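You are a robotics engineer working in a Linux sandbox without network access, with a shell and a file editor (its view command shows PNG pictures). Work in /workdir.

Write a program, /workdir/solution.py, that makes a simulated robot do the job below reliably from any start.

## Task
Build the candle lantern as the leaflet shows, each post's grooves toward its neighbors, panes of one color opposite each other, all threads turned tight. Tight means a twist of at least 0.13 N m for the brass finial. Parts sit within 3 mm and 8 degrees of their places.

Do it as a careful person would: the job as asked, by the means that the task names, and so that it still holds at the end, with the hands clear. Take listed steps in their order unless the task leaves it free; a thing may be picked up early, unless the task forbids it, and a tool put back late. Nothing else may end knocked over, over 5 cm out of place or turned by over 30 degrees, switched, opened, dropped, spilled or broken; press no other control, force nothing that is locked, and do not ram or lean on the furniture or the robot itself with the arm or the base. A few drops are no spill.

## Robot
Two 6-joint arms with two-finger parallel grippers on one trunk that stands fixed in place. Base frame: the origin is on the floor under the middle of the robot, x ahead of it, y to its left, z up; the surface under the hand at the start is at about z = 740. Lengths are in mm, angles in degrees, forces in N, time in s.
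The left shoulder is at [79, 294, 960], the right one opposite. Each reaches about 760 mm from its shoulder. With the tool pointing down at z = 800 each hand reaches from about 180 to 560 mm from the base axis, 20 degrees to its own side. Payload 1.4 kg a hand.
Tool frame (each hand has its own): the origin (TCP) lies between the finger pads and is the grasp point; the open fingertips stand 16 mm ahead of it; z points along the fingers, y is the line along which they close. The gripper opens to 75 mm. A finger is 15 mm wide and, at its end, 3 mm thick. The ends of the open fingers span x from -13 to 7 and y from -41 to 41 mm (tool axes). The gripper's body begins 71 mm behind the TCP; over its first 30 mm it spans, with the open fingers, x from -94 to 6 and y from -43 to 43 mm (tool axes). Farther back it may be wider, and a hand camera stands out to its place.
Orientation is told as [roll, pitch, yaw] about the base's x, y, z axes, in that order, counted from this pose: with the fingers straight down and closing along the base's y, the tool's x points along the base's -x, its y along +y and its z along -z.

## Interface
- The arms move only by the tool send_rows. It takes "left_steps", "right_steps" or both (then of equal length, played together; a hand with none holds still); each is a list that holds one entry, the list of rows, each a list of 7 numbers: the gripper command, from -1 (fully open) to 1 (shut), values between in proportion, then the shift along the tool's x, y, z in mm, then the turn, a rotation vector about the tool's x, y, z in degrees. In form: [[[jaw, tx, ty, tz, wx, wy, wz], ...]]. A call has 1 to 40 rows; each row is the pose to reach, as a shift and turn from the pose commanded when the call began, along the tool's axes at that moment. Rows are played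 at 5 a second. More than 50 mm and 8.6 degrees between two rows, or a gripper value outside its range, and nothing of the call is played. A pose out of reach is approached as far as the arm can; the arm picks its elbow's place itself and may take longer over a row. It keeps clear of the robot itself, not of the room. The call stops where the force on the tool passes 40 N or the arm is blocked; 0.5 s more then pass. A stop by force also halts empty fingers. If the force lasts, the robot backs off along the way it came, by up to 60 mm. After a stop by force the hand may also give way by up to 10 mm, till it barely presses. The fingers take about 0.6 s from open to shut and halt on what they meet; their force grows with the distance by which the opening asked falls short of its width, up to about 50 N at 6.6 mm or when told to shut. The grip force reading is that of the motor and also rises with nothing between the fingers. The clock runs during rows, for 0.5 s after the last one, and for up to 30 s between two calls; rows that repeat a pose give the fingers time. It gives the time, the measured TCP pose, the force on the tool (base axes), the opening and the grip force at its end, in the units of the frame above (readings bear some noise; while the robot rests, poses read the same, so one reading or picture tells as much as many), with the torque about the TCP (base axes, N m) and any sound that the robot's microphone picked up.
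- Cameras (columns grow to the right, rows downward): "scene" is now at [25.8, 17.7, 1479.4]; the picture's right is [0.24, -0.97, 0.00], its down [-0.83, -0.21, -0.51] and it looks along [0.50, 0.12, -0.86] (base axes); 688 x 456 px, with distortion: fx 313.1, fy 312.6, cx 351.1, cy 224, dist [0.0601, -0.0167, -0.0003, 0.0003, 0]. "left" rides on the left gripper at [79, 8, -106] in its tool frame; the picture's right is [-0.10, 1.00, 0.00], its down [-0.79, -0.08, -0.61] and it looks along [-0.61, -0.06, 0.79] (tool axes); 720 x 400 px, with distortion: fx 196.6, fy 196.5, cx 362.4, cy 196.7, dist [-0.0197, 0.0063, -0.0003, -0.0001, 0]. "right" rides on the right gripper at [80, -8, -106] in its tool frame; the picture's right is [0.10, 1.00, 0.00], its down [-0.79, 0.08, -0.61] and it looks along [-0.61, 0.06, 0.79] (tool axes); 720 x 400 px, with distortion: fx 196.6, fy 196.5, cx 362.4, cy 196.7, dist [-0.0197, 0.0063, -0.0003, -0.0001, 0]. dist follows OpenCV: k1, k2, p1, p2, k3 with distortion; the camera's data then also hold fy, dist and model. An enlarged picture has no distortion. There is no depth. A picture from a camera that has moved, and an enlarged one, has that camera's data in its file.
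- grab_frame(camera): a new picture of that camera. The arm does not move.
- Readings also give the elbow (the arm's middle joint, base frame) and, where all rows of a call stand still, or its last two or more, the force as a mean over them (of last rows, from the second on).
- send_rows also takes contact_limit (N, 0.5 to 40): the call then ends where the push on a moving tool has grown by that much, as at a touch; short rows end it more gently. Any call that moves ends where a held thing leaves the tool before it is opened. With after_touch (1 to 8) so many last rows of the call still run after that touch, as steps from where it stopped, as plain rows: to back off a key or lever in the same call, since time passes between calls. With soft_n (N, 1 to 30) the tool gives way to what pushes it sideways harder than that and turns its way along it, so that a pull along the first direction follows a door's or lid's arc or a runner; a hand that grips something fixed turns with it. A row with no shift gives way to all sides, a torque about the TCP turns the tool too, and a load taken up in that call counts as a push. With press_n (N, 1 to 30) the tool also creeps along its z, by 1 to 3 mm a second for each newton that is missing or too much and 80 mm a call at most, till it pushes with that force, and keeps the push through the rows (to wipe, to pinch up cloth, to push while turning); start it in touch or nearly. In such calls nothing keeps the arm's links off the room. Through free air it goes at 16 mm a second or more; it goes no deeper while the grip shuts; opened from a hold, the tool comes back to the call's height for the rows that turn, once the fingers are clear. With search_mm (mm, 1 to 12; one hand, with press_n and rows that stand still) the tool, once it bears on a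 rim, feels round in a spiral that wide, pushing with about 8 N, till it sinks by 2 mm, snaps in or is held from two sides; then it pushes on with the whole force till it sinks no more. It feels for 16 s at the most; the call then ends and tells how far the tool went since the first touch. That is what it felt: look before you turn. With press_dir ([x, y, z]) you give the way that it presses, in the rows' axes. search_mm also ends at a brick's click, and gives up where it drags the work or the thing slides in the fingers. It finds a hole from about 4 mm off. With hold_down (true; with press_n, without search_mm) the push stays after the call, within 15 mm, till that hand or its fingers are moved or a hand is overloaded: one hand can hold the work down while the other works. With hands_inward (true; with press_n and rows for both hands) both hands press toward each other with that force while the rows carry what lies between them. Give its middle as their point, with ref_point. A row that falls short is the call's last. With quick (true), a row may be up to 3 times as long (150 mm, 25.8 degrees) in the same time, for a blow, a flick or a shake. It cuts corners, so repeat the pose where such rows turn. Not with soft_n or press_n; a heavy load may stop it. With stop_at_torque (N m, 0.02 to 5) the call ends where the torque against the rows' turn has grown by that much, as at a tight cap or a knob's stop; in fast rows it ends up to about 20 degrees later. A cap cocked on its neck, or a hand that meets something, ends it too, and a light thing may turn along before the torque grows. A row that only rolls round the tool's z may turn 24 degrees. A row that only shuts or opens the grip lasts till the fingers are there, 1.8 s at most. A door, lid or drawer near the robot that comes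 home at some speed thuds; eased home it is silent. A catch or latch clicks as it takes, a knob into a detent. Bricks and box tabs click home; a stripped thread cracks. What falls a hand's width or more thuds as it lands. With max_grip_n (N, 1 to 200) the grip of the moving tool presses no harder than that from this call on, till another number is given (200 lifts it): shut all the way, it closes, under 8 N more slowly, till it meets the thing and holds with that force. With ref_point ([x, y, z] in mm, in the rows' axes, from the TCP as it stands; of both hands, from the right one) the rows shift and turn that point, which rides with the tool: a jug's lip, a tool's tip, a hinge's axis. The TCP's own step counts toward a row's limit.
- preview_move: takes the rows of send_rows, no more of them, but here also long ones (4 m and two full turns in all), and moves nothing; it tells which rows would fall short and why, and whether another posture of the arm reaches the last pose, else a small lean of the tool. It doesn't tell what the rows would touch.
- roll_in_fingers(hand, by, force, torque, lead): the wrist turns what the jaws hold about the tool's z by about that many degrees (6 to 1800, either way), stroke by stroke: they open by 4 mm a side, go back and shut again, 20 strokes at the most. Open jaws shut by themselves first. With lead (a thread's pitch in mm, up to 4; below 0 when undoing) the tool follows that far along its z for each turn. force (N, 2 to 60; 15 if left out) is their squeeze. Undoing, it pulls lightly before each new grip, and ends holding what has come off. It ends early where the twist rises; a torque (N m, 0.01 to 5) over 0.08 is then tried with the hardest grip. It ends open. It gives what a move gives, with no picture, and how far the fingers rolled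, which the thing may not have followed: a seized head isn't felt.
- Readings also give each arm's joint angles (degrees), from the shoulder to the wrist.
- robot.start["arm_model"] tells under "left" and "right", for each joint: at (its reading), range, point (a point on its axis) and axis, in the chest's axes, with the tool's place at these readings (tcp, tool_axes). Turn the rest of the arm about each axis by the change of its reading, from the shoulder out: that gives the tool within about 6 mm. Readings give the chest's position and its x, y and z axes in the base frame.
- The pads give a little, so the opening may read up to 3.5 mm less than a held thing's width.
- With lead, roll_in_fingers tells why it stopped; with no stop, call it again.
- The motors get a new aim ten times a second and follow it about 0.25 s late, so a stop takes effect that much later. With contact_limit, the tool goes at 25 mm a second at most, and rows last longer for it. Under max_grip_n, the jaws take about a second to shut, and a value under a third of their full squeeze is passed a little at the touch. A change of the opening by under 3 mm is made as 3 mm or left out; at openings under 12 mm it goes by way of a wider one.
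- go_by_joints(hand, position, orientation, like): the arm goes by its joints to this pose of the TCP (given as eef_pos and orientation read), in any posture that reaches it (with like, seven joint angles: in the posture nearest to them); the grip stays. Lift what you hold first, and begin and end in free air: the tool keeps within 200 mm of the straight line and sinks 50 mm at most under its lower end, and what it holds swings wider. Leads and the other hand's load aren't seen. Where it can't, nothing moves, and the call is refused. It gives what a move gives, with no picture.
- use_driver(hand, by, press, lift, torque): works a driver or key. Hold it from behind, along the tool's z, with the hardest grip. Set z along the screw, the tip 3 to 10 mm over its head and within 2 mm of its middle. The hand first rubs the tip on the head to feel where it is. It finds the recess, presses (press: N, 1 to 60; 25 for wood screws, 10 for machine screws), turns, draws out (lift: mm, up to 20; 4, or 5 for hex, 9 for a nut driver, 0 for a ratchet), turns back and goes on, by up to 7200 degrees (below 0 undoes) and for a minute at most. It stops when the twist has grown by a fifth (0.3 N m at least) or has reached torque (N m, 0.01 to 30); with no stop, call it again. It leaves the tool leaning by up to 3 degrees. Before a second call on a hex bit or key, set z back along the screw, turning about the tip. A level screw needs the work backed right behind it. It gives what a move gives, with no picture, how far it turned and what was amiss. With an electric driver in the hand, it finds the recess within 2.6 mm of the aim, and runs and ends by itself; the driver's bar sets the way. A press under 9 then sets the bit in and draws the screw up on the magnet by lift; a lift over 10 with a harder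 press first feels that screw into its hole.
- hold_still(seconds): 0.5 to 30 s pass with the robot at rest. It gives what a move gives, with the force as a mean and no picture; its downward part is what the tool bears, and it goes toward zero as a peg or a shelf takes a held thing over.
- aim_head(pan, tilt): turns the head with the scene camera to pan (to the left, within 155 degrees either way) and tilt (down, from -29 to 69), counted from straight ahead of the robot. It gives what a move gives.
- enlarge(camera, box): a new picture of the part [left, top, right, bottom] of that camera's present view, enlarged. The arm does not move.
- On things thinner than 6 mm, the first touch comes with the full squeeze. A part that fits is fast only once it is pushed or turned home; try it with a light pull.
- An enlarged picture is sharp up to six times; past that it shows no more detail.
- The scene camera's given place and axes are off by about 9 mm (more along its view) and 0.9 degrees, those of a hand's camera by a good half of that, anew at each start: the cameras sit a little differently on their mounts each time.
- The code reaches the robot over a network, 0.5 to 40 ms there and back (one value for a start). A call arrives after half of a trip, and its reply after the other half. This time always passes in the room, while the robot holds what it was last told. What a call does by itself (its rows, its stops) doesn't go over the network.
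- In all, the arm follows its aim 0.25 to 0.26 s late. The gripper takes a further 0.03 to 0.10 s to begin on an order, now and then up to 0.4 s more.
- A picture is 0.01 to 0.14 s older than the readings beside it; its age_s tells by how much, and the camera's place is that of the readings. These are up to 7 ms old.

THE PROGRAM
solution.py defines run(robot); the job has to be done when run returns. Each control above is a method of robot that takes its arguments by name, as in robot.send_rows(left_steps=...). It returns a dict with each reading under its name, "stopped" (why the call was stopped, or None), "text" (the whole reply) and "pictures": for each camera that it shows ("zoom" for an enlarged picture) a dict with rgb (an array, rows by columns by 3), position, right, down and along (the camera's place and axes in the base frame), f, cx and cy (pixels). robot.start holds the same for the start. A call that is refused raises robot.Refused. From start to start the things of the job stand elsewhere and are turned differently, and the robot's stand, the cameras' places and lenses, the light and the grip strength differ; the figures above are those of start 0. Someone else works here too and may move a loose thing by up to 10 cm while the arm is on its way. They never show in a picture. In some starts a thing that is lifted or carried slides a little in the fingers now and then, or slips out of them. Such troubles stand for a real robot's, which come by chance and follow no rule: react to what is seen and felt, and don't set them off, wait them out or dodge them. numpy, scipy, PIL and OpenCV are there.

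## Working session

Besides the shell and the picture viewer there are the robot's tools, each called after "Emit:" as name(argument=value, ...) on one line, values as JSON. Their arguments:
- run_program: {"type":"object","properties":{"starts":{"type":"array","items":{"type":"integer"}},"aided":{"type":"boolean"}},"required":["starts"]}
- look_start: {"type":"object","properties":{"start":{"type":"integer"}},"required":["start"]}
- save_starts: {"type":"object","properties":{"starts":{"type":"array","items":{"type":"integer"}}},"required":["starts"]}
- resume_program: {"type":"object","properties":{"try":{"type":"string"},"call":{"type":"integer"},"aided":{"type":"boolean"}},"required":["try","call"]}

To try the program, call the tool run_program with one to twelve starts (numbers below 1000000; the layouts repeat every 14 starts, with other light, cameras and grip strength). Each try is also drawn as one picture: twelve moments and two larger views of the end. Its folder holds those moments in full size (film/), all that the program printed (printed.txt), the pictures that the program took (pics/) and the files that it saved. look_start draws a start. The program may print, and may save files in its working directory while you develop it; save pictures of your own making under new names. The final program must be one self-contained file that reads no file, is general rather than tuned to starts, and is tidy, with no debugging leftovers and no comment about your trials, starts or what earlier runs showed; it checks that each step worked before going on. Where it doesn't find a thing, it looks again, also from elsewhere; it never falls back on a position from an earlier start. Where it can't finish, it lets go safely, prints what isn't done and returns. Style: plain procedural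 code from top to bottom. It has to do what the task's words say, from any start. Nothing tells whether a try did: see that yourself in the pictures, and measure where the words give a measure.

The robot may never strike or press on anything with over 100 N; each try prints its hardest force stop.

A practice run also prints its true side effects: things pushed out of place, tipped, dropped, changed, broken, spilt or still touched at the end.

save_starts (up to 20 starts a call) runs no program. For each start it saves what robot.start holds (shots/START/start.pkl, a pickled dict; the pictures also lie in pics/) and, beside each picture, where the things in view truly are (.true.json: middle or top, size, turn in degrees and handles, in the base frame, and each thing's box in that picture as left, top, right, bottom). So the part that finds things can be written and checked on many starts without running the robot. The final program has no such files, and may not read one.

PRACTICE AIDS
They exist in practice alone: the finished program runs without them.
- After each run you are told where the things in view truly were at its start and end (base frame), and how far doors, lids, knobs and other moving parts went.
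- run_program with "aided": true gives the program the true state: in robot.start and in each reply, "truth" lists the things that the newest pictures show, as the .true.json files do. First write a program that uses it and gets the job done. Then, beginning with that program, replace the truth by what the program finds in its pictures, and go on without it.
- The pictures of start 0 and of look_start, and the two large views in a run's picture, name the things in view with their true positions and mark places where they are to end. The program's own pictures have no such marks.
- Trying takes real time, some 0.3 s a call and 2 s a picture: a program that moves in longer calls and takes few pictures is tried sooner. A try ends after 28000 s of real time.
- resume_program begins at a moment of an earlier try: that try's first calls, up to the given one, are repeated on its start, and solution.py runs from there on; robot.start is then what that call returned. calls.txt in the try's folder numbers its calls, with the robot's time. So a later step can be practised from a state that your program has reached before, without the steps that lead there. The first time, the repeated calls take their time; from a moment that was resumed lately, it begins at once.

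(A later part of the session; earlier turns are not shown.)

```bash
cd /workdir/src; cat p3_move.py
```

```text
# ---------------------------------------------------------------- moving

def command(name, **arguments):
    try:
        reply = getattr(world.robot, name)(**arguments)
    except world.robot.Refused as refusal:
        raise Trouble('the robot refused: %s' % refusal)
    if 'clock' in reply:
        world.reply = reply
        note_readings()
    return reply


def read_pose(hand):
    axes = Rotation.from_euler('xyz', world.reply[hand + '_orientation'], degrees=True).as_matrix()
    return pose(world.reply[hand + '_eef_pos'], axes @ FINGERS_DOWN)


def note_readings():
    for hand, arm in world.arms.items():
        joints = solve_joints(hand, read_pose(hand))
        if np.isnan(joints).any():
            joints = np.delete(world.reply[hand + '_joint angles'], 2)
        arm.readings, arm.joints = joints, true_joints(hand, joints, arm.errors)
        arm.opening = world.reply[hand + '_grip_width']
        arm.force = np.array(world.reply[hand + '_force'])
        arm.body.local = tool_at(hand, arm.joints)
        arm.body.shape = hand_shape(SIDE[hand], round(max(arm.opening, 0)))


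def hand_pose(hand):
    return world.arms[hand].body.local


def aim_of(hand):
    """The true pose that the arm was last told to take."""
    arm = world.arms[hand]
    readings = solve_joints(hand, arm.aim)
    return hand_pose(hand) if np.isnan(readings).any() else tool_at(hand, true_joints(hand, readings, arm.errors))


def load_of(hand):
    return next((b for b in things() if b.parent is world.arms[hand].grip), None)


def astray(hand, aim):
    miss = to_six(inverse(aim) @ read_pose(hand))
    return length(miss[:3]) > 10 or length(miss[3:]) > 8


def play(hand, joints, **options):
    """Sends the arm through these true joint angles. Gives the reason if it was stopped."""
    arm = world.arms[hand]
    if np.isnan(joints).any():
        raise Trouble('a pose is out of reach')
    poses = chain(hand, joints - deviation(hand, joints, arm.errors))[0]
    for first in range(0, len(poses), 40):
        part = poses[first:first + 40]
        rows = [[arm.jaw] + row for row in to_six(inverse(arm.aim) @ part).tolist()]
        stopped = command('send_rows', **{hand + '_steps': [rows]}, **options)['stopped']
        if not stopped and astray(hand, part[-1]):
            rest()
            stopped = 'it fell short' if astray(hand, part[-1]) else None
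        if stopped:
            note_stop(hand, part, stopped)
            return stopped
        arm.aim = part[-1]
    return None


def note_stop(hand, poses, reason):
    """After a stop the commanded pose is the measured one; after a touch that was asked for, it lies on the rows' line."""
    arm = world.arms[hand]
    ends = np.concatenate([arm.aim[None], poses])
    arm.aim, arm.rests = read_pose(hand), 1
    if 'as was asked' in reason:
        line = np.concatenate([ends[:1]] + [between(a, b, .3) for a, b in zip(ends, ends[1:])])[:, :3, 3]
        arm.aim[:3, 3] = line[length(line - arm.aim[:3, 3]).argmin()]


def settle(hand):
    """Lets the arm come to rest. Rows count from the commanded pose, which is not told: the readings refine it."""
    arm = world.arms[hand]
    rest()
    arm.rests = min(arm.rests + 1, 12)
    gain = np.repeat((max(1 / arm.rests, .6), 1 / arm.rests), 3)
    arm.aim = arm.aim @ from_six(gain * to_six(inverse(arm.aim) @ read_pose(hand)))


def glide(hand, T, step=20., **options):
    """Moves the tool along a straight line."""
    return play(hand, joints_for(hand, between(aim_of(hand), T, step)), **options)


def set_jaws(hand, opening, rows=1, **options):
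    arm = world.arms[hand]
    arm.jaw = float(np.clip(1 - 2 * opening / 75, -1, 1))
    command('send_rows', **{hand + '_steps': [[[arm.jaw, 0, 0, 0, 0, 0, 0]] * rows]}, **options)


def rest(seconds=.5):
    command('hold_still', seconds=seconds)


def surroundings(hand, ignore=(), postures=None):
    """Points on all that this arm must keep clear of. The other arm counts as it stands, or in these postures."""
    other = OTHER[hand]
    points = [apply(where(b), b.shape.skin) for b in standing() if not any(b is i for i in ignore)]
    middles = [(0, 0, z) for z in range(750, 1450, 50)] + [shoulder(h) - z * UP for h in SIDE for z in (0, 50, 100)]
    for joints in [world.arms[other].joints] if postures is None else postures:
        move = tool_at(other, joints) @ inverse(hand_pose(other))
        points += [apply(move @ where(b), b.shape.skin) for b in family(world.arms[other].body)]
        middles += list(arm_balls(other, joints))
    ball = skin_of(prism(circle(BALL, count=6), -BALL / 2, BALL / 2), 30)
    points = np.vstack(points + [(np.array(middles)[:, None] + ball).reshape(-1, 3)])
    return Record(points=points, tree=cKDTree(points))


def stack_faces(faces):
    most = max(len(f) for f in faces)
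    return np.array([f[np.arange(most) % len(f)] for f in faces])


def bulk(solids):
    corners = np.vstack(solids)
    return Record(faces=stack_faces([faces_of(s) for s in solids]), corners=corners, low=corners.min(0), high=corners.max(0))


def hand_bulk(hand, opening):
    return bulk(hand_shape(SIDE[hand], round(opening)).solids)


def loaded_bulk(hand):
    arm = world.arms[hand]
    loads = [apply(inverse(hand_pose(hand)) @ where(b), b.shape.box) for b in family(arm.body)[1:]]
    return bulk(arm.body.shape.solids + loads)


def pedestal_gap(hand, joints):
    """How far the hand is from the zone round the robot's pedestal, which the arm will not enter."""
    T = chain(hand, joints - deviation(hand, joints, world.arms[hand].errors))[0]
    return (np.abs(apply(T, hand_shape(SIDE[hand], 60).skin[::5])) - PEDESTAL).max(-1).min(-1)


def clearance(hand, joints, mover, around, most=30.):
    """For each set of joint angles, the gap between the arm and the table or the points around, up to most."""
    T = tool_at(hand, joints)
    gaps = np.minimum(apply(T, mover.corners)[..., 2].min(-1) - TABLE + 3, most)
    gaps = np.minimum(gaps, around.tree.query(arm_balls(hand, joints)[:, 8:], distance_upper_bound=BALL + most)[0].min(-1) - BALL)
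    gaps = np.minimum(gaps, 3 * pedestal_gap(hand, joints))
    middles = apply(T, [(mover.low + mover.high) / 2])[:, 0]
    for i, near in enumerate(around.tree.query_ball_point(middles, length(mover.high - mover.low) / 2 + most)):
        points = apply(inverse(T[i]), around.points[near])
        points = points[((points > mover.low - most) & (points < mover.high + most)).all(-1)]
        if len(points):
            gaps[i] = min(gaps[i], (mover.faces[..., :3] @ points.T + mover.faces[..., 3:]).max(1).min())
    return gaps


def sweep(hand, joints):
    """The places of the tool, the camera side of the hand and the elbow: their travel measures a move."""
    T, points = chain(hand, joints)
    return np.concatenate([apply(T, [(0, 0, 0), (90, 0, -110), (-90, 0, -60)]), points[..., 1:2, :]], -2)


def joint_steps(hand, start, end, step, turn=7.5):
    fine = start + (end - start) * np.linspace(0, 1, 13)[:, None]
    T = chain(hand, fine)[0]
    count = 12 * max(length(np.diff(sweep(hand, fine), axis=0)).max() / step,
                     length(to_six(inverse(T[:-1]) @ T[1:])[:, 3:]).max() / turn, 1e-3)
    count = int(np.ceil(count))
    return start + (end - start) * (np.arange(1, count + 1) / count)[:, None]


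def find_route(hand, goal, margin):
    """Joint angles to pass through on a free way to the goal, or None."""
    start = world.arms[hand].joints
    mover, around = loaded_bulk(hand), surroundings(hand)
    ends = np.array([start, goal])
    end_gaps, end_sweeps = clearance(hand, ends, mover, around, margin), sweep(hand, ends)

    def free(joints):
        away = length(sweep(hand, joints)[:, None] - end_sweeps).max(-1)
        need = np.minimum((np.maximum(end_gaps, -1) - 2 + .15 * away).min(-1), margin)
        return clearance(hand, joints, mover, around, margin) >= need - 1e-6

    def passable(a, b):
        steps = joint_steps(hand, a, b, 14.)
        return all(free(steps[k::4]).all() for k in range(min(4, len(steps))))

    if passable(start, goal):
        return [goal]
    for spread in (12, 25, 40):
        share = np.clip(world.random.uniform(-.3, 1.3, (90, 1)), 0, 1)
        vias = start + (goal - start) * share + world.random.normal((0, -1, 0, 0, 0, 0), .7, (90, 6)) * spread
        vias = vias[slack(hand, vias) > 2]
        nodes = np.vstack([ends, vias[free(vias)]])
        places = sweep(hand, nodes)
        cost = length(places[:, None] - places).max(-1) + np.abs(nodes[:, None] - nodes).max(-1) + 20
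        cost[0, 1] = cost[1, 0] = np.inf
        checked = set()
        for _ in range(60):
            distance, before = dijkstra(cost, indices=1, return_predecessors=True)
            if np.isinf(distance[0]):
                break
            way = [0]
            while way[-1] != 1:
                way.append(before[way[-1]])
            for a, b in zip(way, way[1:]):
                if (a, b) not in checked and not passable(nodes[a], nodes[b]):
                    cost[a, b] = cost[b, a] = np.inf
                    break
                checked.add((a, b))
            else:
                return nodes[way[1:]]
    return None


def forget_drift(hand):
    """Drops the correction that the last look made to the arm's pose: it holds only near there."""
    arm = world.arms[hand]
    arm.errors = arm_errors(hand, arm.errors.values)
    note_readings()


def try_travel(hand, goal, margin):
    """Takes the arm to these joint angles, round all that is known. Gives whether it got there."""
    arm = world.arms[hand]
    for _ in range(2):
        forget_drift(hand)
        route = None if np.isnan(goal).any() else find_route(hand, goal, margin)
        if route is None:
            return False
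        ends, step = [arm.joints] + list(route), 30. if load_of(hand) else 45.
        stopped = play(hand, np.vstack([joint_steps(hand, a, b, step) for a, b in zip(ends, ends[1:])]))
        check_hold(hand)
        if not stopped:
            return True
        if stopped != 'it fell short' or length(arm.force) > 10:
            raise Trouble('the %s arm was stopped: %s' % (hand, stopped))
    return False


def travel(hand, goal):
    if not try_travel(hand, goal, 22):
        raise Trouble('no free way for the %s arm' % hand)


def park(hand):
    """Swings the arm aside, out of the way and out of the scene camera's view."""
    goal = joints_for(hand, tool(shoulder(hand) + (20, 270 * SIDE[hand], 90), 85 * SIDE[hand], 30))
    if np.abs(goal - world.arms[hand].joints).max() > 10:
        travel(hand, goal)


def begin(robot):
    world.robot, world.reply = robot, robot.start
    world.bodies.clear()
    for camera, picture in robot.start['pictures'].items():
        world.lenses[camera] = Record(size=np.array(picture['rgb'].shape[1::-1]), f=picture['f'],
                                      centre=np.array([picture['cx'], picture['cy']]), k1=picture.get('dist', [0])[0],
                                      table=np.array([210., 205., 185.]))
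    for hand in SIDE:
        body = add_body(hand + ' hand', 'hand', read_pose(hand))
        mount = inverse(read_pose(hand)) @ camera_pose(robot.start['pictures'][hand])
        add_body(hand, 'camera', mount, body)
        world.arms[hand] = Record(body=body, grip=add_body(hand + ' grip', 'grip', pose(), body), mount=mount,
                                  aim=read_pose(hand), rests=1, jaw=-1., calibrated=False, errors=arm_errors(hand, ERROR_MEAN))
    note_readings()
```

```bash
cd /workdir/src; cat p4_see.py
```

```text
# ---------------------------------------------------------------- pictures

def camera_pose(picture):
    u, _, v = np.linalg.svd(np.column_stack([picture['right'], picture['down'], picture['along']]))
    return pose(picture['position'], u @ v)


def window(camera, points, pad):
    """The middle and half size of the part of a camera's view that holds these points."""
    lens = world.lenses[camera]
    seen = apply(inverse(where(world.bodies[camera])), points)
    slope = np.clip(seen[:, :2] / np.maximum(seen[:, 2:], 1), -2.2, 2.2)
    pixels = np.clip(slope * (1 + lens.k1 * (slope ** 2).sum(1, keepdims=True)) * lens.f + lens.centre, 0, lens.size)
    half = np.clip(np.ptp(pixels, axis=0) / 2 + pad, lens.size / 12, lens.size / 2)
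    return np.clip((pixels.min(0) + pixels.max(0)) / 2, half, lens.size - half), half


def enlarged(camera, middle, half):
    box = np.concatenate([np.maximum(middle - half, 0), np.minimum(middle + half, world.lenses[camera].size)])
    return command('enlarge', camera=camera, box=box.tolist())['pictures']['zoom']


def snap(camera, points, pad=12.):
    """An enlarged picture of these points."""
    return as_picture(camera, enlarged(camera, *window(camera, points, pad)))


def mosaic(camera, points):
    """A picture of these points that is joined from four enlarged ones."""
    middle, half = window(camera, points, 0)
    tiles = [enlarged(camera, middle + corner * half / 2, half / 2 + 6) for corner in CORNERS]
    f = np.mean([tile['f'] for tile in tiles])
    low = np.min([-np.array([t['cx'], t['cy']]) * f / t['f'] for t in tiles], 0)
    high = np.max([(np.array(t['rgb'].shape[1::-1]) - (t['cx'], t['cy'])) * f / t['f'] for t in tiles], 0)
    size = (high - low).astype(int)
    rgb = np.zeros((size[1], size[0], 3), np.float32)
    for tile in tiles:
        scale = f / tile['f']
        shift = np.array([[scale, 0, -tile['cx'] * scale - low[0]], [0, scale, -tile['cy'] * scale - low[1]]])
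        part = cv2.warpAffine(tile['rgb'].astype(np.float32), shift, size, borderValue=(-1e4,) * 3)
        both = (part[..., 1] > 30) & (rgb[..., 1] > 30)
        gain = np.median(rgb[both] / (part[both] + 1e-3)) if both.any() else 1
        rgb = np.where(rgb > 0, rgb, np.maximum(part * gain, 0))
    return as_picture(camera, dict(rgb=rgb, f=f, cx=-low[0], cy=-low[1]))


def as_picture(camera, data):
    return Record(camera=world.bodies[camera], rgb=data['rgb'], f=data['f'], centre=np.array([data['cx'], data['cy']]),
                  smooth=cv2.GaussianBlur(data['rgb'].astype(np.float32), (0, 0), .7), size=np.array(data['rgb'].shape[1::-1]),
                  maps={})


def corners_of(bodies):
    return np.vstack([apply(where(b), b.shape.box) for b in bodies])


def project(picture, seen):
    return seen[..., :2] / np.maximum(seen[..., 2:], 1.) * picture.f + picture.centre


def inside(picture, seen, border=3):
    pixels = project(picture, seen)
    return (seen[..., 2] > 25) & ((pixels > border) & (pixels < picture.size - 1 - border)).all(-1)


def blockers(picture):
    """The faces of all solids that may hide something in this picture, in the camera's frame."""
    back, faces = inverse(where(picture.camera)), [np.array([[0, 0, 1., 1e6]])]
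    for body in world.bodies.values():
        if body.shape and found(body):
            T = back @ where(body)
            seen = apply(T, body.shape.box)
            pixels = project(picture, seen)
            if (seen[:, 2] > 0).any() and (pixels.max(0) > 0).all() and (pixels.min(0) < picture.size).all():
                faces += [f @ inverse(T) for f in body.shape.faces]
    ball = faces_of(prism(circle(BALL, count=6), -BALL, BALL))
    for hand, arm in world.arms.items():
        if hand != picture.camera.name:
            faces += [ball @ pose(-middle) for middle in apply(back, arm_balls(hand, arm.joints))]
    return stack_faces(faces).astype(np.float32)


def unhidden(faces, seen):
    """Which points, given in the camera's frame, have a free line of sight."""
    slope = faces[..., :3] @ seen.T.astype(np.float32)
    slope[np.abs(slope) < 1e-6] = 1e-6
    cross = -(faces[..., 3:] + .3) / slope
    enter, leave = np.where(slope < 0, cross, -np.inf).max(1), np.where(slope > 0, cross, np.inf).min(1)
    return ~((enter < leave) & (enter < 1) & (enter > .1)).any(0)


def outline(form, eye, spacing):
    """Points on the edges and silhouettes of a shape as seen from eye, and their directions."""
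    stride, lines = max(int(spacing), 1), []
    for x, y, low, high, radius in form.tubes:
        toward = np.arctan2(eye[1] - y, eye[0] - x)
        aside = np.arccos(min(radius / np.hypot(eye[0] - x, eye[1] - y), 1))
        for angle in (toward - aside, toward + aside):
            lines.append(prism([(x + radius * np.cos(angle), y + radius * np.sin(angle))], low, high))
    for height, radius in form.balls:
        across = np.linalg.svd([eye - height * UP])[2][1:]
        points = circle(radius, count=20) @ across + height * UP
        lines += list(zip(points, np.roll(points, 1, 0)))
    points, ways = line_points(lines, stride)
    return np.vstack([form.points[stride // 2::stride], points]), np.vstack([form.ways[stride // 2::stride], ways])


def edges_in(picture, body, faces, pixels=7.):
    """The visible edge points of a body in the camera's frame, and the normals of the edges in the picture."""
    T = inverse(where(picture.camera)) @ where(body)
    spacing = min(pixels * length(apply(T, [body.shape.middle])[0]) / picture.f, body.shape.radius / 8)
    points, ways = outline(body.shape, inverse(T)[:3, 3], spacing)
    seen, ways = apply(T, points), ways @ T[:3, :3].T
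    shown = inside(picture, seen)
    seen, ways = seen[shown], ways[shown]
    along = project(picture, seen + .1 * ways) - project(picture, seen)
    shown = unhidden(faces, seen) & (length(along) > .015 * picture.f / length(seen))
    return seen[shown], (along[shown] / length(along[shown])[:, None])[:, ::-1] * (-1, 1)


def nearest_edges(picture, pixels, normals, spread):
    """How far along each normal the likeliest edge of the picture lies, and how clear it is (0 to 1)."""
    reach = int(np.ceil(2.5 * spread)) + 1
    steps = np.arange(-reach - 1, reach + 2)
    profile = 0
    for shift in range(-2, 3):
        grid = ((pixels + shift * normals[:, ::-1] * (1, -1))[:, None] + steps[:, None] * normals[:, None]).astype(np.float32)
        profile = profile + cv2.remap(picture.smooth, grid[..., 0], grid[..., 1], cv2.INTER_LINEAR, borderMode=cv2.BORDER_REPLICATE) / 5
    slope = length(profile[:, 2:] - profile[:, :-2]) / 2
    contrast = slope[:, 1:-1] / (cv2.blur(profile.mean(2), (9, 1), borderType=cv2.BORDER_REPLICATE)[:, 2:-2] + 25)
    peak = (slope[:, 1:-1] >= slope[:, :-2]) & (slope[:, 1:-1] > slope[:, 2:]) & (contrast > .012)
    score = peak * np.sqrt(np.minimum(contrast, .15)) * np.exp(-.5 * (steps[2:-2] / spread) ** 2)
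    i, j = np.arange(len(pixels)), score.argmax(1)
    a, b, c = slope[i, j], slope[i, j + 1], slope[i, j + 2]
    offset = steps[j + 2] + np.clip(.5 * (a - c) / np.minimum(a - 2 * b + c, -1e-6), -1, 1)
    return offset, peak[i, j] * np.minimum(contrast[i, j] / .06, 1)


def fit(pictures, bodies, freedom, spreads=(4, 3, 2, 1.5, 1.2)):
    """Moves the bodies named in freedom until the edges of the given bodies lie on those in the pictures.

    freedom holds, for each name, how far that body may be off along and about its own axes. Gives for each body the
    share of its edge points that fit and their number, and the covariance of the moves.
    """
    free = [world.bodies[name] for name in freedom]
    scale = np.concatenate([np.asarray(f, float) for f in freedom.values()])
    origins, moves = [b.local for b in free], np.zeros(len(scale))
    for spread in spreads:
        slopes, offsets, weights, owners = [np.zeros((0, len(scale)))], [[]], [[]], [[]]
        for picture in pictures:
            faces, back = blockers(picture), inverse(where(picture.camera))
            for index, body in enumerate(bodies):
                seen, normals = edges_in(picture, body, faces)
                if len(seen) == 0:
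                    continue
                offset, weight = nearest_edges(picture, project(picture, seen), normals, spread)
                pull = np.column_stack([normals, -(normals * seen[:, :2]).sum(1) / seen[:, 2]]) * picture.f / seen[:, 2:]
                slope = np.zeros((len(seen), len(free), 6))
                for k, mover in enumerate(free):
                    sign = any(b is mover for b in lineage(body)) - any(b is mover for b in lineage(picture.camera))
                    if sign:
                        T = back @ where(mover)
                        slope[:, k] = sign * np.hstack([pull @ T[:3, :3], np.radians(np.cross(seen - T[:3, 3], pull) @ T[:3, :3])])
                slopes.append(slope.reshape(len(seen), -1) * scale)
                offsets.append(offset)
                weights.append(weight)
                owners.append(np.full(len(seen), index))
        slopes, offsets, weights, owners = map(np.concatenate, (slopes, offsets, weights, owners))
        step = np.zeros(len(scale))
        for _ in range(5):
            trust = weights / (1 + (2 * (slopes @ step - offsets) / spread) ** 2) / max(spread, 2) ** 2
            knowledge = slopes.T @ (trust[:, None] * slopes) + np.eye(len(scale))
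            step = np.linalg.solve(knowledge, slopes.T @ (trust * offsets) - moves)
        moves += step
        for body, origin, six in zip(free, origins, (moves * scale).reshape(-1, 6)):
            body.local = origin @ from_six(six)
    good = (np.abs(slopes @ step - offsets) < 1) & (weights > 0)
    count = {b.name: int((owners == i).sum()) for i, b in enumerate(bodies)}
    share = {b.name: good[owners == i].sum() / max(count[b.name], 1) for i, b in enumerate(bodies)}
    return Record(share=share, count=count, overall=good.sum() / max(len(good), 1),
                  covariance=np.linalg.inv(knowledge) * np.outer(scale, scale))


# Colours beside the table's, as the logarithms of brightness, red over green and green over blue: mean and spread.
COLOURS = {'walnut': ((-.9, .26, .21), (.33, .09, .09)), 'pine': ((-.4, .14, .26), (.25, .055, .085)),
           'brass': ((-.8, .25, .85), (.7, .2, .2)), 'pink': ((-.48, .39, -.1), (.35, .16, .1)),
           'teal': ((-.6, -.55, .06), (.4, .25, .1)), 'ivory': ((-.05, .01, .03), (.25, .04, .06)),
           'table': ((-.08, 0, .01), (.17, .03, .04))}


def lookup(picture, image, seen):
    x, y = np.moveaxis(np.clip(project(picture, seen).round(), 0, picture.size - 1).astype(int), -1, 0)
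    return image[y, x]


def table_colour(picture):
    """The colour of the bare table in a picture, or in the camera's last one that showed enough of it."""
    lens, T = world.lenses[picture.camera.name], where(picture.camera)
    pixels = world.random.uniform(0, picture.size - 1, (1500, 2))
    rays = np.column_stack([(pixels - picture.centre) / picture.f, np.ones(len(pixels))])
    seen = rays * (T[2, 3] - TABLE) / np.maximum(-rays @ T[2, :3], 1e-3)[:, None]
    seen = seen[(room_on_table(apply(T, seen)) > 15) & (length(seen) < 1200)]
    colours = lookup(picture, picture.smooth, seen[unhidden(blockers(picture), seen)])
    if len(colours) > 60:
        lens.table = np.median(colours[colours.sum(1) >= np.percentile(colours.sum(1), 40)], 0)
    return lens.table


def room_on_table(points):
    """How far inside the table's edges these points lie."""
    return -(points[..., :2] @ world.table[:, :2].T + world.table[:, 2]).max(-1)


def colour_map(picture, colour):
    """For each pixel, from 0 to 1, how like this colour it is."""
    if 'features' not in picture.maps:
        red, green, blue = np.moveaxis(np.log((picture.smooth + 8) / (table_colour(picture).astype(np.float32) + 8)), -1, 0)
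        picture.maps['features'] = (red + green + blue) / 3, red - green, np.minimum(green - blue, .9)
    if colour not in picture.maps:
        square = sum(((f - mean) / spread) ** 2 for f, mean, spread in zip(picture.maps['features'], *COLOURS[colour]))
        picture.maps[colour] = cv2.GaussianBlur(1 / (1 + (square / 4) ** 3), (0, 0), 1.)
    return picture.maps[colour]


def edge_map(picture, blur):
    """For eight directions and each pixel, from 0 to 255, how near an edge with that normal is."""
    if blur not in picture.maps:
        xx = xy = yy = 0
        for channel in cv2.split(picture.smooth):
            gx, gy = cv2.Sobel(np.log(channel + 25), -1, 1, 0) / 8, cv2.Sobel(np.log(channel + 25), -1, 0, 1) / 8
            xx, xy, yy = xx + gx * gx, xy + gx * gy, yy + gy * gy
        layers = []
        for angle in np.arange(8, dtype=np.float32) * np.pi / 8:
            across = np.abs(xx * np.cos(angle) ** 2 + xy * np.sin(2 * angle) + yy * np.sin(angle) ** 2)
            layer = np.clip((np.sqrt(across) - 1.5 * np.sqrt(np.abs(xx + yy - across)) - .004) / .035, 0, 1)
            layer = cv2.dilate((255 * layer).astype(np.uint8), np.ones((2 * int(blur / 2) + 1,) * 2))
            layers.append(cv2.GaussianBlur(layer, (0, 0), blur / 2 + .3))
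        picture.maps[blur] = np.array(layers)
    return picture.maps[blur]


def thin(points, count):
    return points[world.random.permutation(len(points))[:count]]


def template(picture, bodies, count=250):
    """What shows of the bodies, in the camera's frame: edge points with normals, and points of each colour."""
    faces, back = blockers(picture), inverse(where(picture.camera))
    edges = thin(np.vstack([np.hstack(edges_in(picture, b, faces)) for b in bodies]), count)
    ways = np.column_stack([edges[:, 4], -edges[:, 3], np.zeros(len(edges))])
    paint = {}
    for body in bodies:
        seen = apply(back @ where(body), thin(body.shape.paint, 400) * (.92, .92, 1))
        seen = seen[inside(picture, seen)]
        on_top = apply(back @ where(body), body.shape.box)[:, 2].min()
        front = seen * np.minimum(1, max(on_top, 30) / seen[:, 2:]) if len(bodies) == 1 else seen * (1 - 4 / length(seen))[:, None]
        paint.setdefault(body.shape.colour, []).append(seen[unhidden(faces, front)])
    paint = {colour: thin(np.vstack(points), count // 2) for colour, points in paint.items()}
    return Record(edges=edges[:, :3], ways=ways, paint={c: p for c, p in paint.items() if len(p) > 5})


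def match(picture, marks, moves, blur, vacant=None):
    """How well a template fits the picture's colours and its edges after each of these moves."""
    def counts(seen):
        return inside(picture, seen, 0) * (1 if vacant is None else lookup(picture, vacant, seen))

    colour, edge = np.zeros(len(moves)), np.zeros(len(moves))
    for name, points in marks.paint.items():
        seen = apply(moves, points)
        colour += (lookup(picture, colour_map(picture, name), seen) * counts(seen)).mean(-1) / len(marks.paint)
    if blur and len(marks.edges):
        seen = apply(moves, marks.edges)
        pixels = project(picture, seen)
        sector = np.round((bearing(project(picture, apply(moves, marks.edges + marks.ways)) - pixels) + 90) / 22.5).astype(int) % 8
        x, y = np.moveaxis(np.clip(pixels.round(), 0, picture.size - 1).astype(int), -1, 0)
        edge = (edge_map(picture, blur)[sector, y, x] * counts(seen)).mean(-1) / 255
    return colour, edge


def search(pictures, bodies, mover, spread, rounds=4, count=600):
    """Tries random moves of mover and keeps the one after which the bodies fit the pictures best."""
    views = [(p, template(p, bodies), inverse(where(p.camera)) @ where(mover)) for p in pictures]
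    middle, spread = np.zeros(6), np.asarray(spread, float)
    width = spread.copy()
    for blur in [6] * (rounds - 2) + [2, 2]:
        sixes = np.vstack([np.zeros(6), middle, middle + world.random.normal(0, 1, (count, 6)) * width])
        score = -.004 * ((sixes / (spread + 1e-9)) ** 2).sum(1)
        for picture, marks, T in views:
            moves = inverse(from_six(sixes)) if mover is picture.camera else T @ from_six(sixes) @ inverse(T)
            score += sum(match(picture, marks, moves, blur)) / len(views)
        best = sixes[np.argsort(-score)[:12]]
        middle, width = best[0], .7 * best.std(0) + .1 * width
    mover.local = mover.local @ from_six(middle)
    return score.max()


def on_table(shift, turn, lift=1e-3, lean=1e-3):
    return np.array([shift, shift, lift, lean, lean, turn])
```

```bash
cd /workdir/src; cat p5_find.py p6_cal.py
```

```text
# ---------------------------------------------------------------- finding things

WORK_AREA = np.stack(np.meshgrid(np.arange(150., 900, 6), np.arange(-560., 620, 6), TABLE), -1).reshape(-1, 3)
SYMMETRY = {'leaflet': 120, 'base': 90, 'frame': 90, 'holder': 180, 'rack': 360}
LOOSE = ['rack', 'holder', 'base', 'frame', 'leaflet', 'cup', 'candle'] + ['finial %d' % i for i in range(4)]
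PANES = ('pink pane', 'teal pane')


def lay_out_model():
    """Enters all things of the job; they stay nowhere until they are found."""
    for name in LOOSE:
        add_body(name, name.split()[0], NOWHERE)
    for i in range(4):
        add_body('post %d' % i, 'post', pose((PEGS[i], 0, HOLDER_TOP)), world.bodies['holder'])
        add_body('pane %d' % i, PANES[i // 2], pose((0, SLOTS[i], RACK_FLOOR)), world.bodies['rack'])


def distance_to_arms(points):
    return np.min([length(points[..., :2] - shoulder(hand)[:2]) for hand in SIDE], 0)


def floor_points(ignore=()):
    """A search tree of the points of the table that things other than these stand over."""
    ignore = [b for root in ignore for b in family(root)]
    return cKDTree(np.vstack([apply(where(b), b.shape.skin)[:, :2] for b in standing() if not any(b is i for i in ignore)]))


def pattern(root):
    """Coloured points and upper edges of a body and its load, in its own frame, and points just beside it."""
    paint, edges, skin = {}, [], []
    for body in family(root):
        T, form = inverse(where(root)) @ where(body), body.shape
        upper = form.paint[form.paint[:, 2] >= form.paint[:, 2].max() / 2]
        paint.setdefault(form.colour, []).append(apply(T, upper * (.9, .9, 1)))
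        level = (form.points[:, 2] >= upper[:, 2].min()) & (np.abs(form.ways[:, 2]) < .1)
        edges.append(np.hstack([apply(T, form.points[level]), form.ways[level] @ T[:3, :3].T]))
        skin.append(apply(T, form.skin))
    edges = thin(np.vstack(edges), 80)
    beside = world.random.uniform(-1, 1, (2000, 3)) * (root.shape.box[0] + (16, 16, 0))
    beside = thin(beside[cKDTree(np.vstack(skin)).query(beside)[0] > 9], 50)
    return Record(edges=edges[:, :3], ways=edges[:, 3:], beside=beside,
                  paint={colour: thin(np.vstack(points), 50) for colour, points in paint.items()})


def vacant_pixels(picture, root):
    """The part of a picture that no other known thing covers."""
    vacant, back = np.ones(picture.size[::-1], np.uint8), inverse(where(picture.camera))
    for body in things():
        if found(body) and lineage(body)[-1] is not root:
            for solid in body.shape.solids:
                seen = apply(back @ where(body), solid)
                if seen[:, 2].min() > 25:
                    cv2.fillConvexPoly(vacant, cv2.convexHull(project(picture, seen).astype(np.int32)), 0)
    return cv2.erode(vacant, np.ones((5, 5)))


def likely_places(picture, root, count):
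    """The poses on the table at which a body fits the picture best."""
    marks, back, vacant = pattern(root), inverse(where(picture.camera)), vacant_pixels(picture, root)
    own = colour_map(picture, root.shape.colour) * vacant
    others = [b for b in things() if b is not root and b.parent is None and found(b)]
    places = WORK_AREA[(distance_to_arms(WORK_AREA) < 740 + .4 * root.shape.radius) & (room_on_table(WORK_AREA) > -15)]
    places = places[inside(picture, apply(back, places), 0)]
    if others and len(places):
        taken = cKDTree(np.vstack([apply(where(b), b.shape.paint)[:, :2] for b in others]))
        places = places[taken.query(places[:, :2])[0] > min(root.shape.box[0, :2].min() - 6, 40)]
    if root.kind in SYMMETRY:
        colour, points = list(marks.paint.items())[-1]
        likeness = colour_map(picture, colour) * vacant
        shares = piecewise(lambda p: lookup(picture, likeness, apply(back, p[:, None] + points * (.7, .7, 1))).mean(-1), places, 2000)
        places = places[np.argsort(-shares)[:900]]

    def score(T):
        spill = 0 if root.kind == 'candle' else lookup(picture, own, apply(back @ T, marks.beside)).mean(-1)
        return sum(match(picture, marks, back @ T, 6, vacant)) - .7 * spill

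    yaws = np.arange(-150, -150 + SYMMETRY.get(root.kind, 1), 3 if root.kind == 'leaflet' else 9)
    poses = upright(places[:, None], yaws).reshape(-1, 4, 4)
    scores, best = piecewise(score, poses, 1000), []
    while len(best) < count and len(scores):
        best.append(poses[scores.argmax()])
        far = length(poses[:, :3, 3] - best[-1][:3, 3]) > max(root.shape.radius / 4, 20)
        poses, scores = poses[far], scores[far]
    return best


def tell_colour(pictures, pane):
    top = apply(where(pane), prism(circle(35) * (1, 0), 100, 112))
    pane.kind = max(PANES, key=lambda kind: sum(
        lookup(p, colour_map(p, SHAPES[kind].colour), apply(inverse(where(p.camera)), top)).sum() for p in pictures))
    pane.shape = SHAPES[pane.kind]


def face_grooves(pictures, post):
    """Turns a post of the model by quarters so that its grooves lie as in the pictures. Gives the turn."""
    start, shares = post.local, {}
    post.shape = POST_HEAD
    for yaw in (0, 90, 180, -90):
        post.local = start @ upright(yaw=yaw)
        result = fit(pictures, [post], {post.name: on_table(.4, 1, .3)}, (2, 1.5))
        shares[yaw] = result.overall * (result.count[post.name] > 15) + .05 * (yaw == 0)
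    yaw = max(shares, key=shares.get)
    post.shape, post.local = SHAPES['post'], start @ upright(yaw=yaw)
    return yaw


def stand_on_table(camera, root):
    """Slides a body along the line of sight until it stands upright on the table."""
    eye, point = spot(camera), apply(where(root), [root.shape.middle])[0]
    height = root.shape.middle[2]
    point = eye + (point - eye) * (TABLE + height - eye[2]) / (point[2] - eye[2])
    root.local = upright(point, yaw_of(where(root))) @ pose(-root.shape.middle)


def confirm(camera, root):
    """Fits a body on the table to a close picture. Gives that picture if the body truly is there."""
    bodies, big = family(root), root.kind in SYMMETRY
    picture = snap(camera, corners_of(bodies), 10)
    search([picture], bodies, root, (3, 3, 5, .6, .6, 3) if big else (3, 3, 0, 0, 0, 0), 5, 400)
    freedom = {root.name: on_table(8, 3, 8, 1) if big else on_table(4, 1e-3)}
    for pane in bodies[1:] if root.kind == 'rack' else ():
        tell_colour([picture], pane)
        search([picture], [pane], pane, (1, .2, 0, 2.2, 0, .1), 3, 150)
        freedom[pane.name] = (1, .2, 1e-3, 1.5, .1, .2)
    fit([picture], bodies, freedom, (6, 4, 3, 2))
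    for post in bodies[1:] if root.kind == 'holder' else ():
        face_grooves([picture], post)
    result = fit([picture], bodies, freedom, (2, 1.5, 1.2))
    colour = match(picture, template(picture, bodies), np.eye(4)[None], 0)[0][0]
    stand_on_table(picture.camera, root)
    picture.maps.clear()
    return picture if result.overall > .45 and colour > .4 and sum(result.count.values()) > 12 else None


def find(picture, root):
    """Looks for a body all over a picture. Gives a close picture of it, or None."""
    root.local, tries = NOWHERE, []
    for T in likely_places(picture, root, 4 if root.kind in SYMMETRY else 8):
        root.local = T
        tries.append((search([picture], family(root), root, (4, 4, 0, 0, 0, 4 * (root.kind in SYMMETRY)), 4, 200), root.local))
    for _, T in sorted(tries, key=lambda t: -t[0])[:3]:
        root.local = T
        close = confirm(picture.camera.name, root)
        if close:
            return close
    root.local = NOWHERE
    return None


def overview():
    return mosaic('scene', prism(np.array([(200, -480), (200, 560), (800, -450), (800, 520)]), TABLE, TABLE + 120))


def note_table_outline(picture):
    """Finds the edges of the table, as far as they lie in the picture."""
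    grid = np.stack(np.meshgrid(np.arange(120., 900, 5), np.arange(-620., 700, 5), TABLE), -1)[:, :, 0]
    seen = apply(inverse(where(picture.camera)), grid)
    top = (lookup(picture, colour_map(picture, 'table'), seen) > .4) & inside(picture, seen)
    _, labels, sizes, _ = cv2.connectedComponentsWithStats(cv2.morphologyEx(top.astype(np.uint8), cv2.MORPH_OPEN, np.ones((5, 5))))
    world.table = ConvexHull(grid[labels == 1 + sizes[1:, cv2.CC_STAT_AREA].argmax()][:, :2]).equations


def level_camera(pictures, roots):
    """Corrects the scene camera's pose so that these bodies stand flat on the table."""
    freedom = {'scene': np.repeat((10, 1), 3), **{root.name: on_table(20, 3) for root in roots}}
    fit(pictures, [b for root in roots for b in family(root) if root.kind != 'rack' or b is root], freedom, (8, 6, 4, 3, 2, 1.5, 1.2))


def first_survey():
    for hand in SIDE:
        park(hand)
    command('aim_head', pan=5, tilt=55)
    rest()
    half = world.lenses['scene'].size / 2
    add_body('scene', 'camera', camera_pose(enlarged('scene', half, half)))
    lay_out_model()
    world.table = ConvexHull(rectangle(170, 400, 500, 50)).equations
    picture = overview()
    note_table_outline(picture)
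    big = things('rack', 'holder', 'base', 'frame')
    close = [find(picture, root) for root in big]
    level_camera([p for p in close if p], [root for root in big if found(root)])
    for name in LOOSE[4:]:
        find(picture, world.bodies[name])


def in_view(hand, T, points):
    """For poses of the hand, which of the points its camera sees past the fingers."""
    seen = apply(inverse(T @ world.bodies[hand].local), points)
    x, y = np.moveaxis(seen[..., :2] / np.maximum(seen[..., 2:], 1), -1, 0)
    return (seen[..., 2] > 60) & (np.abs(x) < 1.2) & (y > -.92) & (y < -.12)


def in_sight(eyes, points, around, near=8.):
    """For each eye, which of the points it has a free line of sight to."""
    ways = eyes[..., None, :] - points
    steps = np.arange(near, 200, 6.)[:, None] / length(ways)[..., None, None]
    return around.tree.query(points[:, None] + ways[..., None, :] * steps, distance_upper_bound=7)[0].min(-1) > 6


def random_hand_poses(hand, low, high, count):
    """Reachable poses with the tool in a box, and their joint angles."""
    position = world.random.uniform(low, high, (count, 3))
    yaw = bearing(position - shoulder(hand)) + world.random.uniform(-110, 110, count)
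    T = tool(position, yaw, world.random.uniform(-10, 75, count)) @ pose(axes=about([1, 0, 0], world.random.normal(0, 14, count)))
    joints = joints_for(hand, T)
    reached = slack(hand, joints) > 5
    return T[reached], joints[reached]


def best_view(hand, points, weights):
    """The joint angles from which the hand's camera sees most of these points, and which of them it sees."""
    T, joints = random_hand_poses(hand, (200, 200 * SIDE[hand] - 380, 950), (680, 200 * SIDE[hand] + 380, 1120), 6000)
    eyes, around = (T @ world.bodies[hand].local)[:, :3, 3], surroundings(hand)
    shown = in_view(hand, T, points) & (length(points - eyes[:, None]) < 1.5 * (eyes[:, None, 2] - TABLE))
    best = thin(np.argsort(-(shown @ weights))[:150], 60)
    best = best[clearance(hand, joints[best], loaded_bulk(hand), around, 45) > 40]
    if len(best) == 0:
        raise Trouble('the %s hand has nowhere to look from' % hand)
    shown = shown[best] & in_sight(eyes[best], points, around)
    return joints[best][(shown @ weights).argmax()], shown[(shown @ weights).argmax()]


def seek_from_above(lost, last_places):
    """Looks for things with the hand cameras, first where the scene camera cannot see."""
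    points = WORK_AREA[(distance_to_arms(WORK_AREA) < 720) & (room_on_table(WORK_AREA) > 10)] + 12 * UP
    points = points[floor_points().query(points[:, :2])[0] > 12]
    hidden = ~in_sight(spot(world.bodies['scene']), points, surroundings('left'))
    points = np.vstack([thin(points[hidden], 110), thin(points, 90)])
    weights = np.where(np.arange(len(points)) < min(hidden.sum(), 110), 1, .15)
    for place in last_places:
        weights *= 1 + 4 * (length(points - place) < 110)
    hands = [hand for hand, arm in world.arms.items() if arm.calibrated and not load_of(hand)]
    for _ in range(8 if hands else 0):
        if all(map(found, lost)):
            break
        views = {hand: best_view(hand, points, weights) for hand in hands}
        hand = max(hands, key=lambda h: views[h][1] @ weights)
        joints, shown = views[hand]
        weights[shown] *= .05
        if shown.any() and try_travel(hand, joints, 35):
            settle(hand)
            picture = mosaic(hand, np.vstack([points[shown] + offset for offset in prism(rectangle(30, 30), -12, 60)]))
            for root in lost:
                if not found(root):
                    find(picture, root)
    for hand in hands:
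        park(hand)


def resurvey():
    """With both arms aside, checks that the loose things are where the model has them, and seeks those that are not."""
    for hand in SIDE:
        park(hand)
    rest()
    lost, last_places = [], []
    for root in [b for b in things() if b.parent is None]:
        place = spot(root)
        if not found(root) or not confirm('scene', root):
            root.local = NOWHERE
            lost.append(root)
            last_places.append(place)
    if lost:
        picture = overview()
        lost = [root for root in lost if not find(picture, root)]
    if lost:
        seek_from_above(lost, last_places)


# ---------------------------------------------------------------- calibration

def calibrated_camera(hand, readings, values):
    """The true pose of the hand's camera at these joint readings, if the arm's errors have these values."""
    errors = arm_errors(hand, values)
    return errors.root @ chain(hand, true_joints(hand, readings, errors))[0] @ world.arms[hand].mount @ errors.mount


def calibration_views(hand, marks, count):
    """Joint angles from which the marks are in view, chosen to tell most about the arm's errors."""
    T, joints = random_hand_poses(hand, (200, 200 * SIDE[hand] - 350, 930), (620, 200 * SIDE[hand] + 350, 1120), 20000)
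    shown = np.array([in_view(hand, T, corners_of([b])).all(-1) & (length(T[:, :3, 3] - spot(b)) < 430) for b in marks])
    joints = joints[np.argsort(-shown.sum(0).clip(0, 2), kind='stable')[:min(500, shown.any(0).sum())]]
    joints = joints[clearance(hand, joints, loaded_bulk(hand), surroundings(hand), 65) > 60]
    if len(joints) < count:
        raise Trouble('no views for calibrating the %s arm' % hand)
    back = inverse(calibrated_camera(hand, joints, ERROR_MEAN))
    slopes = np.stack([to_six(back @ calibrated_camera(hand, joints, ERROR_MEAN + e * 1e-3)) * 1e3 for e in np.diag(ERROR_SPREAD)], -1)
    slopes /= np.array([.5, .5, .5, .1, .1, .1])[:, None]
    gains = np.swapaxes(slopes, 1, 2) @ slopes
    known, chosen = np.eye(len(ERROR_MEAN)), []
    for _ in range(count):
        best = np.linalg.slogdet(known + gains)[1].argmax()
        known = known + gains[best]
        chosen.append(joints[best])
    ordered = [world.arms[hand].joints]
    while chosen:
        ordered.append(chosen.pop(np.abs(np.array(chosen) - ordered[-1]).max(1).argmin()))
    return ordered[1:]


def solve_errors(hand, sightings):
    """Fits the arm's errors to the camera poses that were seen. Gives the sightings that agree with the result."""
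    arm = world.arms[hand]
    readings, poses, weights = (np.array([getattr(s, key) for s in sightings]) for key in ('readings', 'pose', 'weight'))

    def misses(errors):
        return (weights @ to_six(inverse(poses) @ calibrated_camera(hand, readings, errors))[..., None])[..., 0]

    def misfit(errors):
        miss = misses(errors)
        return np.concatenate([(errors - ERROR_MEAN) / ERROR_SPREAD, (miss / (1 + (length(miss)[:, None] / 5) ** 2) ** .45).ravel()])

    arm.errors = arm_errors(hand, least_squares(misfit, arm.errors.values, x_scale=ERROR_SPREAD, max_nfev=20).x)
    world.bodies[hand].local = arm.mount @ arm.errors.mount
    note_readings()
    return [seen for seen, miss in zip(sightings, length(misses(arm.errors.values))) if miss < 6]


def weight_of(covariance, floor):
    return np.linalg.cholesky(np.linalg.inv(covariance + np.diag(np.repeat(floor, 3) ** 2))).T


def sight_marks(hand, picture, marks, rough):
    """Where the hand's camera truly is, told from the marks in its picture; None if they do not show well."""
    arm, camera = world.arms[hand], world.bodies[hand]
    mount, best = camera.local, None
    for _ in range(4 if rough else 2):
        search([picture], marks, camera, np.repeat((9, 4), 3) if rough else np.repeat((2, 1), 3), 6 if rough else 3, 1000)
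        result = fit([picture], marks, {hand: np.repeat((15, 3), 3)}, (6, 4, 3, 2, 2, 1.5, 1.2))
        if result.overall > (best.share if best else .6):
            best = Record(pose=where(camera), readings=arm.readings, share=result.overall,
                          weight=weight_of(result.covariance, (.35, .07)))
        camera.local = mount
        if best and best.share > .75:
            break
    return best


def calibrate(hand):
    """Learns the arm's errors from pictures of the large parts, taken in many postures."""
    sightings, agreeing = [], []
    for count in (9, 5, 5, 5):
        roots = [b for b in things('base', 'frame', 'holder') if found(b)]
        for joints in calibration_views(hand, roots, count):
            if not try_travel(hand, joints, 45):
                continue
            settle(hand)
            shown = [b for root in roots if in_view(hand, hand_pose(hand), corners_of([root])).mean() > .5 for b in family(root)]
            rough = len(agreeing) < 4
            seen = shown and sight_marks(hand, snap(hand, corners_of(shown), 35 if rough else 20), shown, rough)
            if seen:
                sightings.append(seen)
                agreeing = solve_errors(hand, sightings)
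        if len(agreeing) >= max(7, .7 * len(sightings)):
            world.arms[hand].calibrated = True
            park(hand)
            return
        resurvey()
    raise Trouble('the %s arm could not be calibrated' % hand)
```

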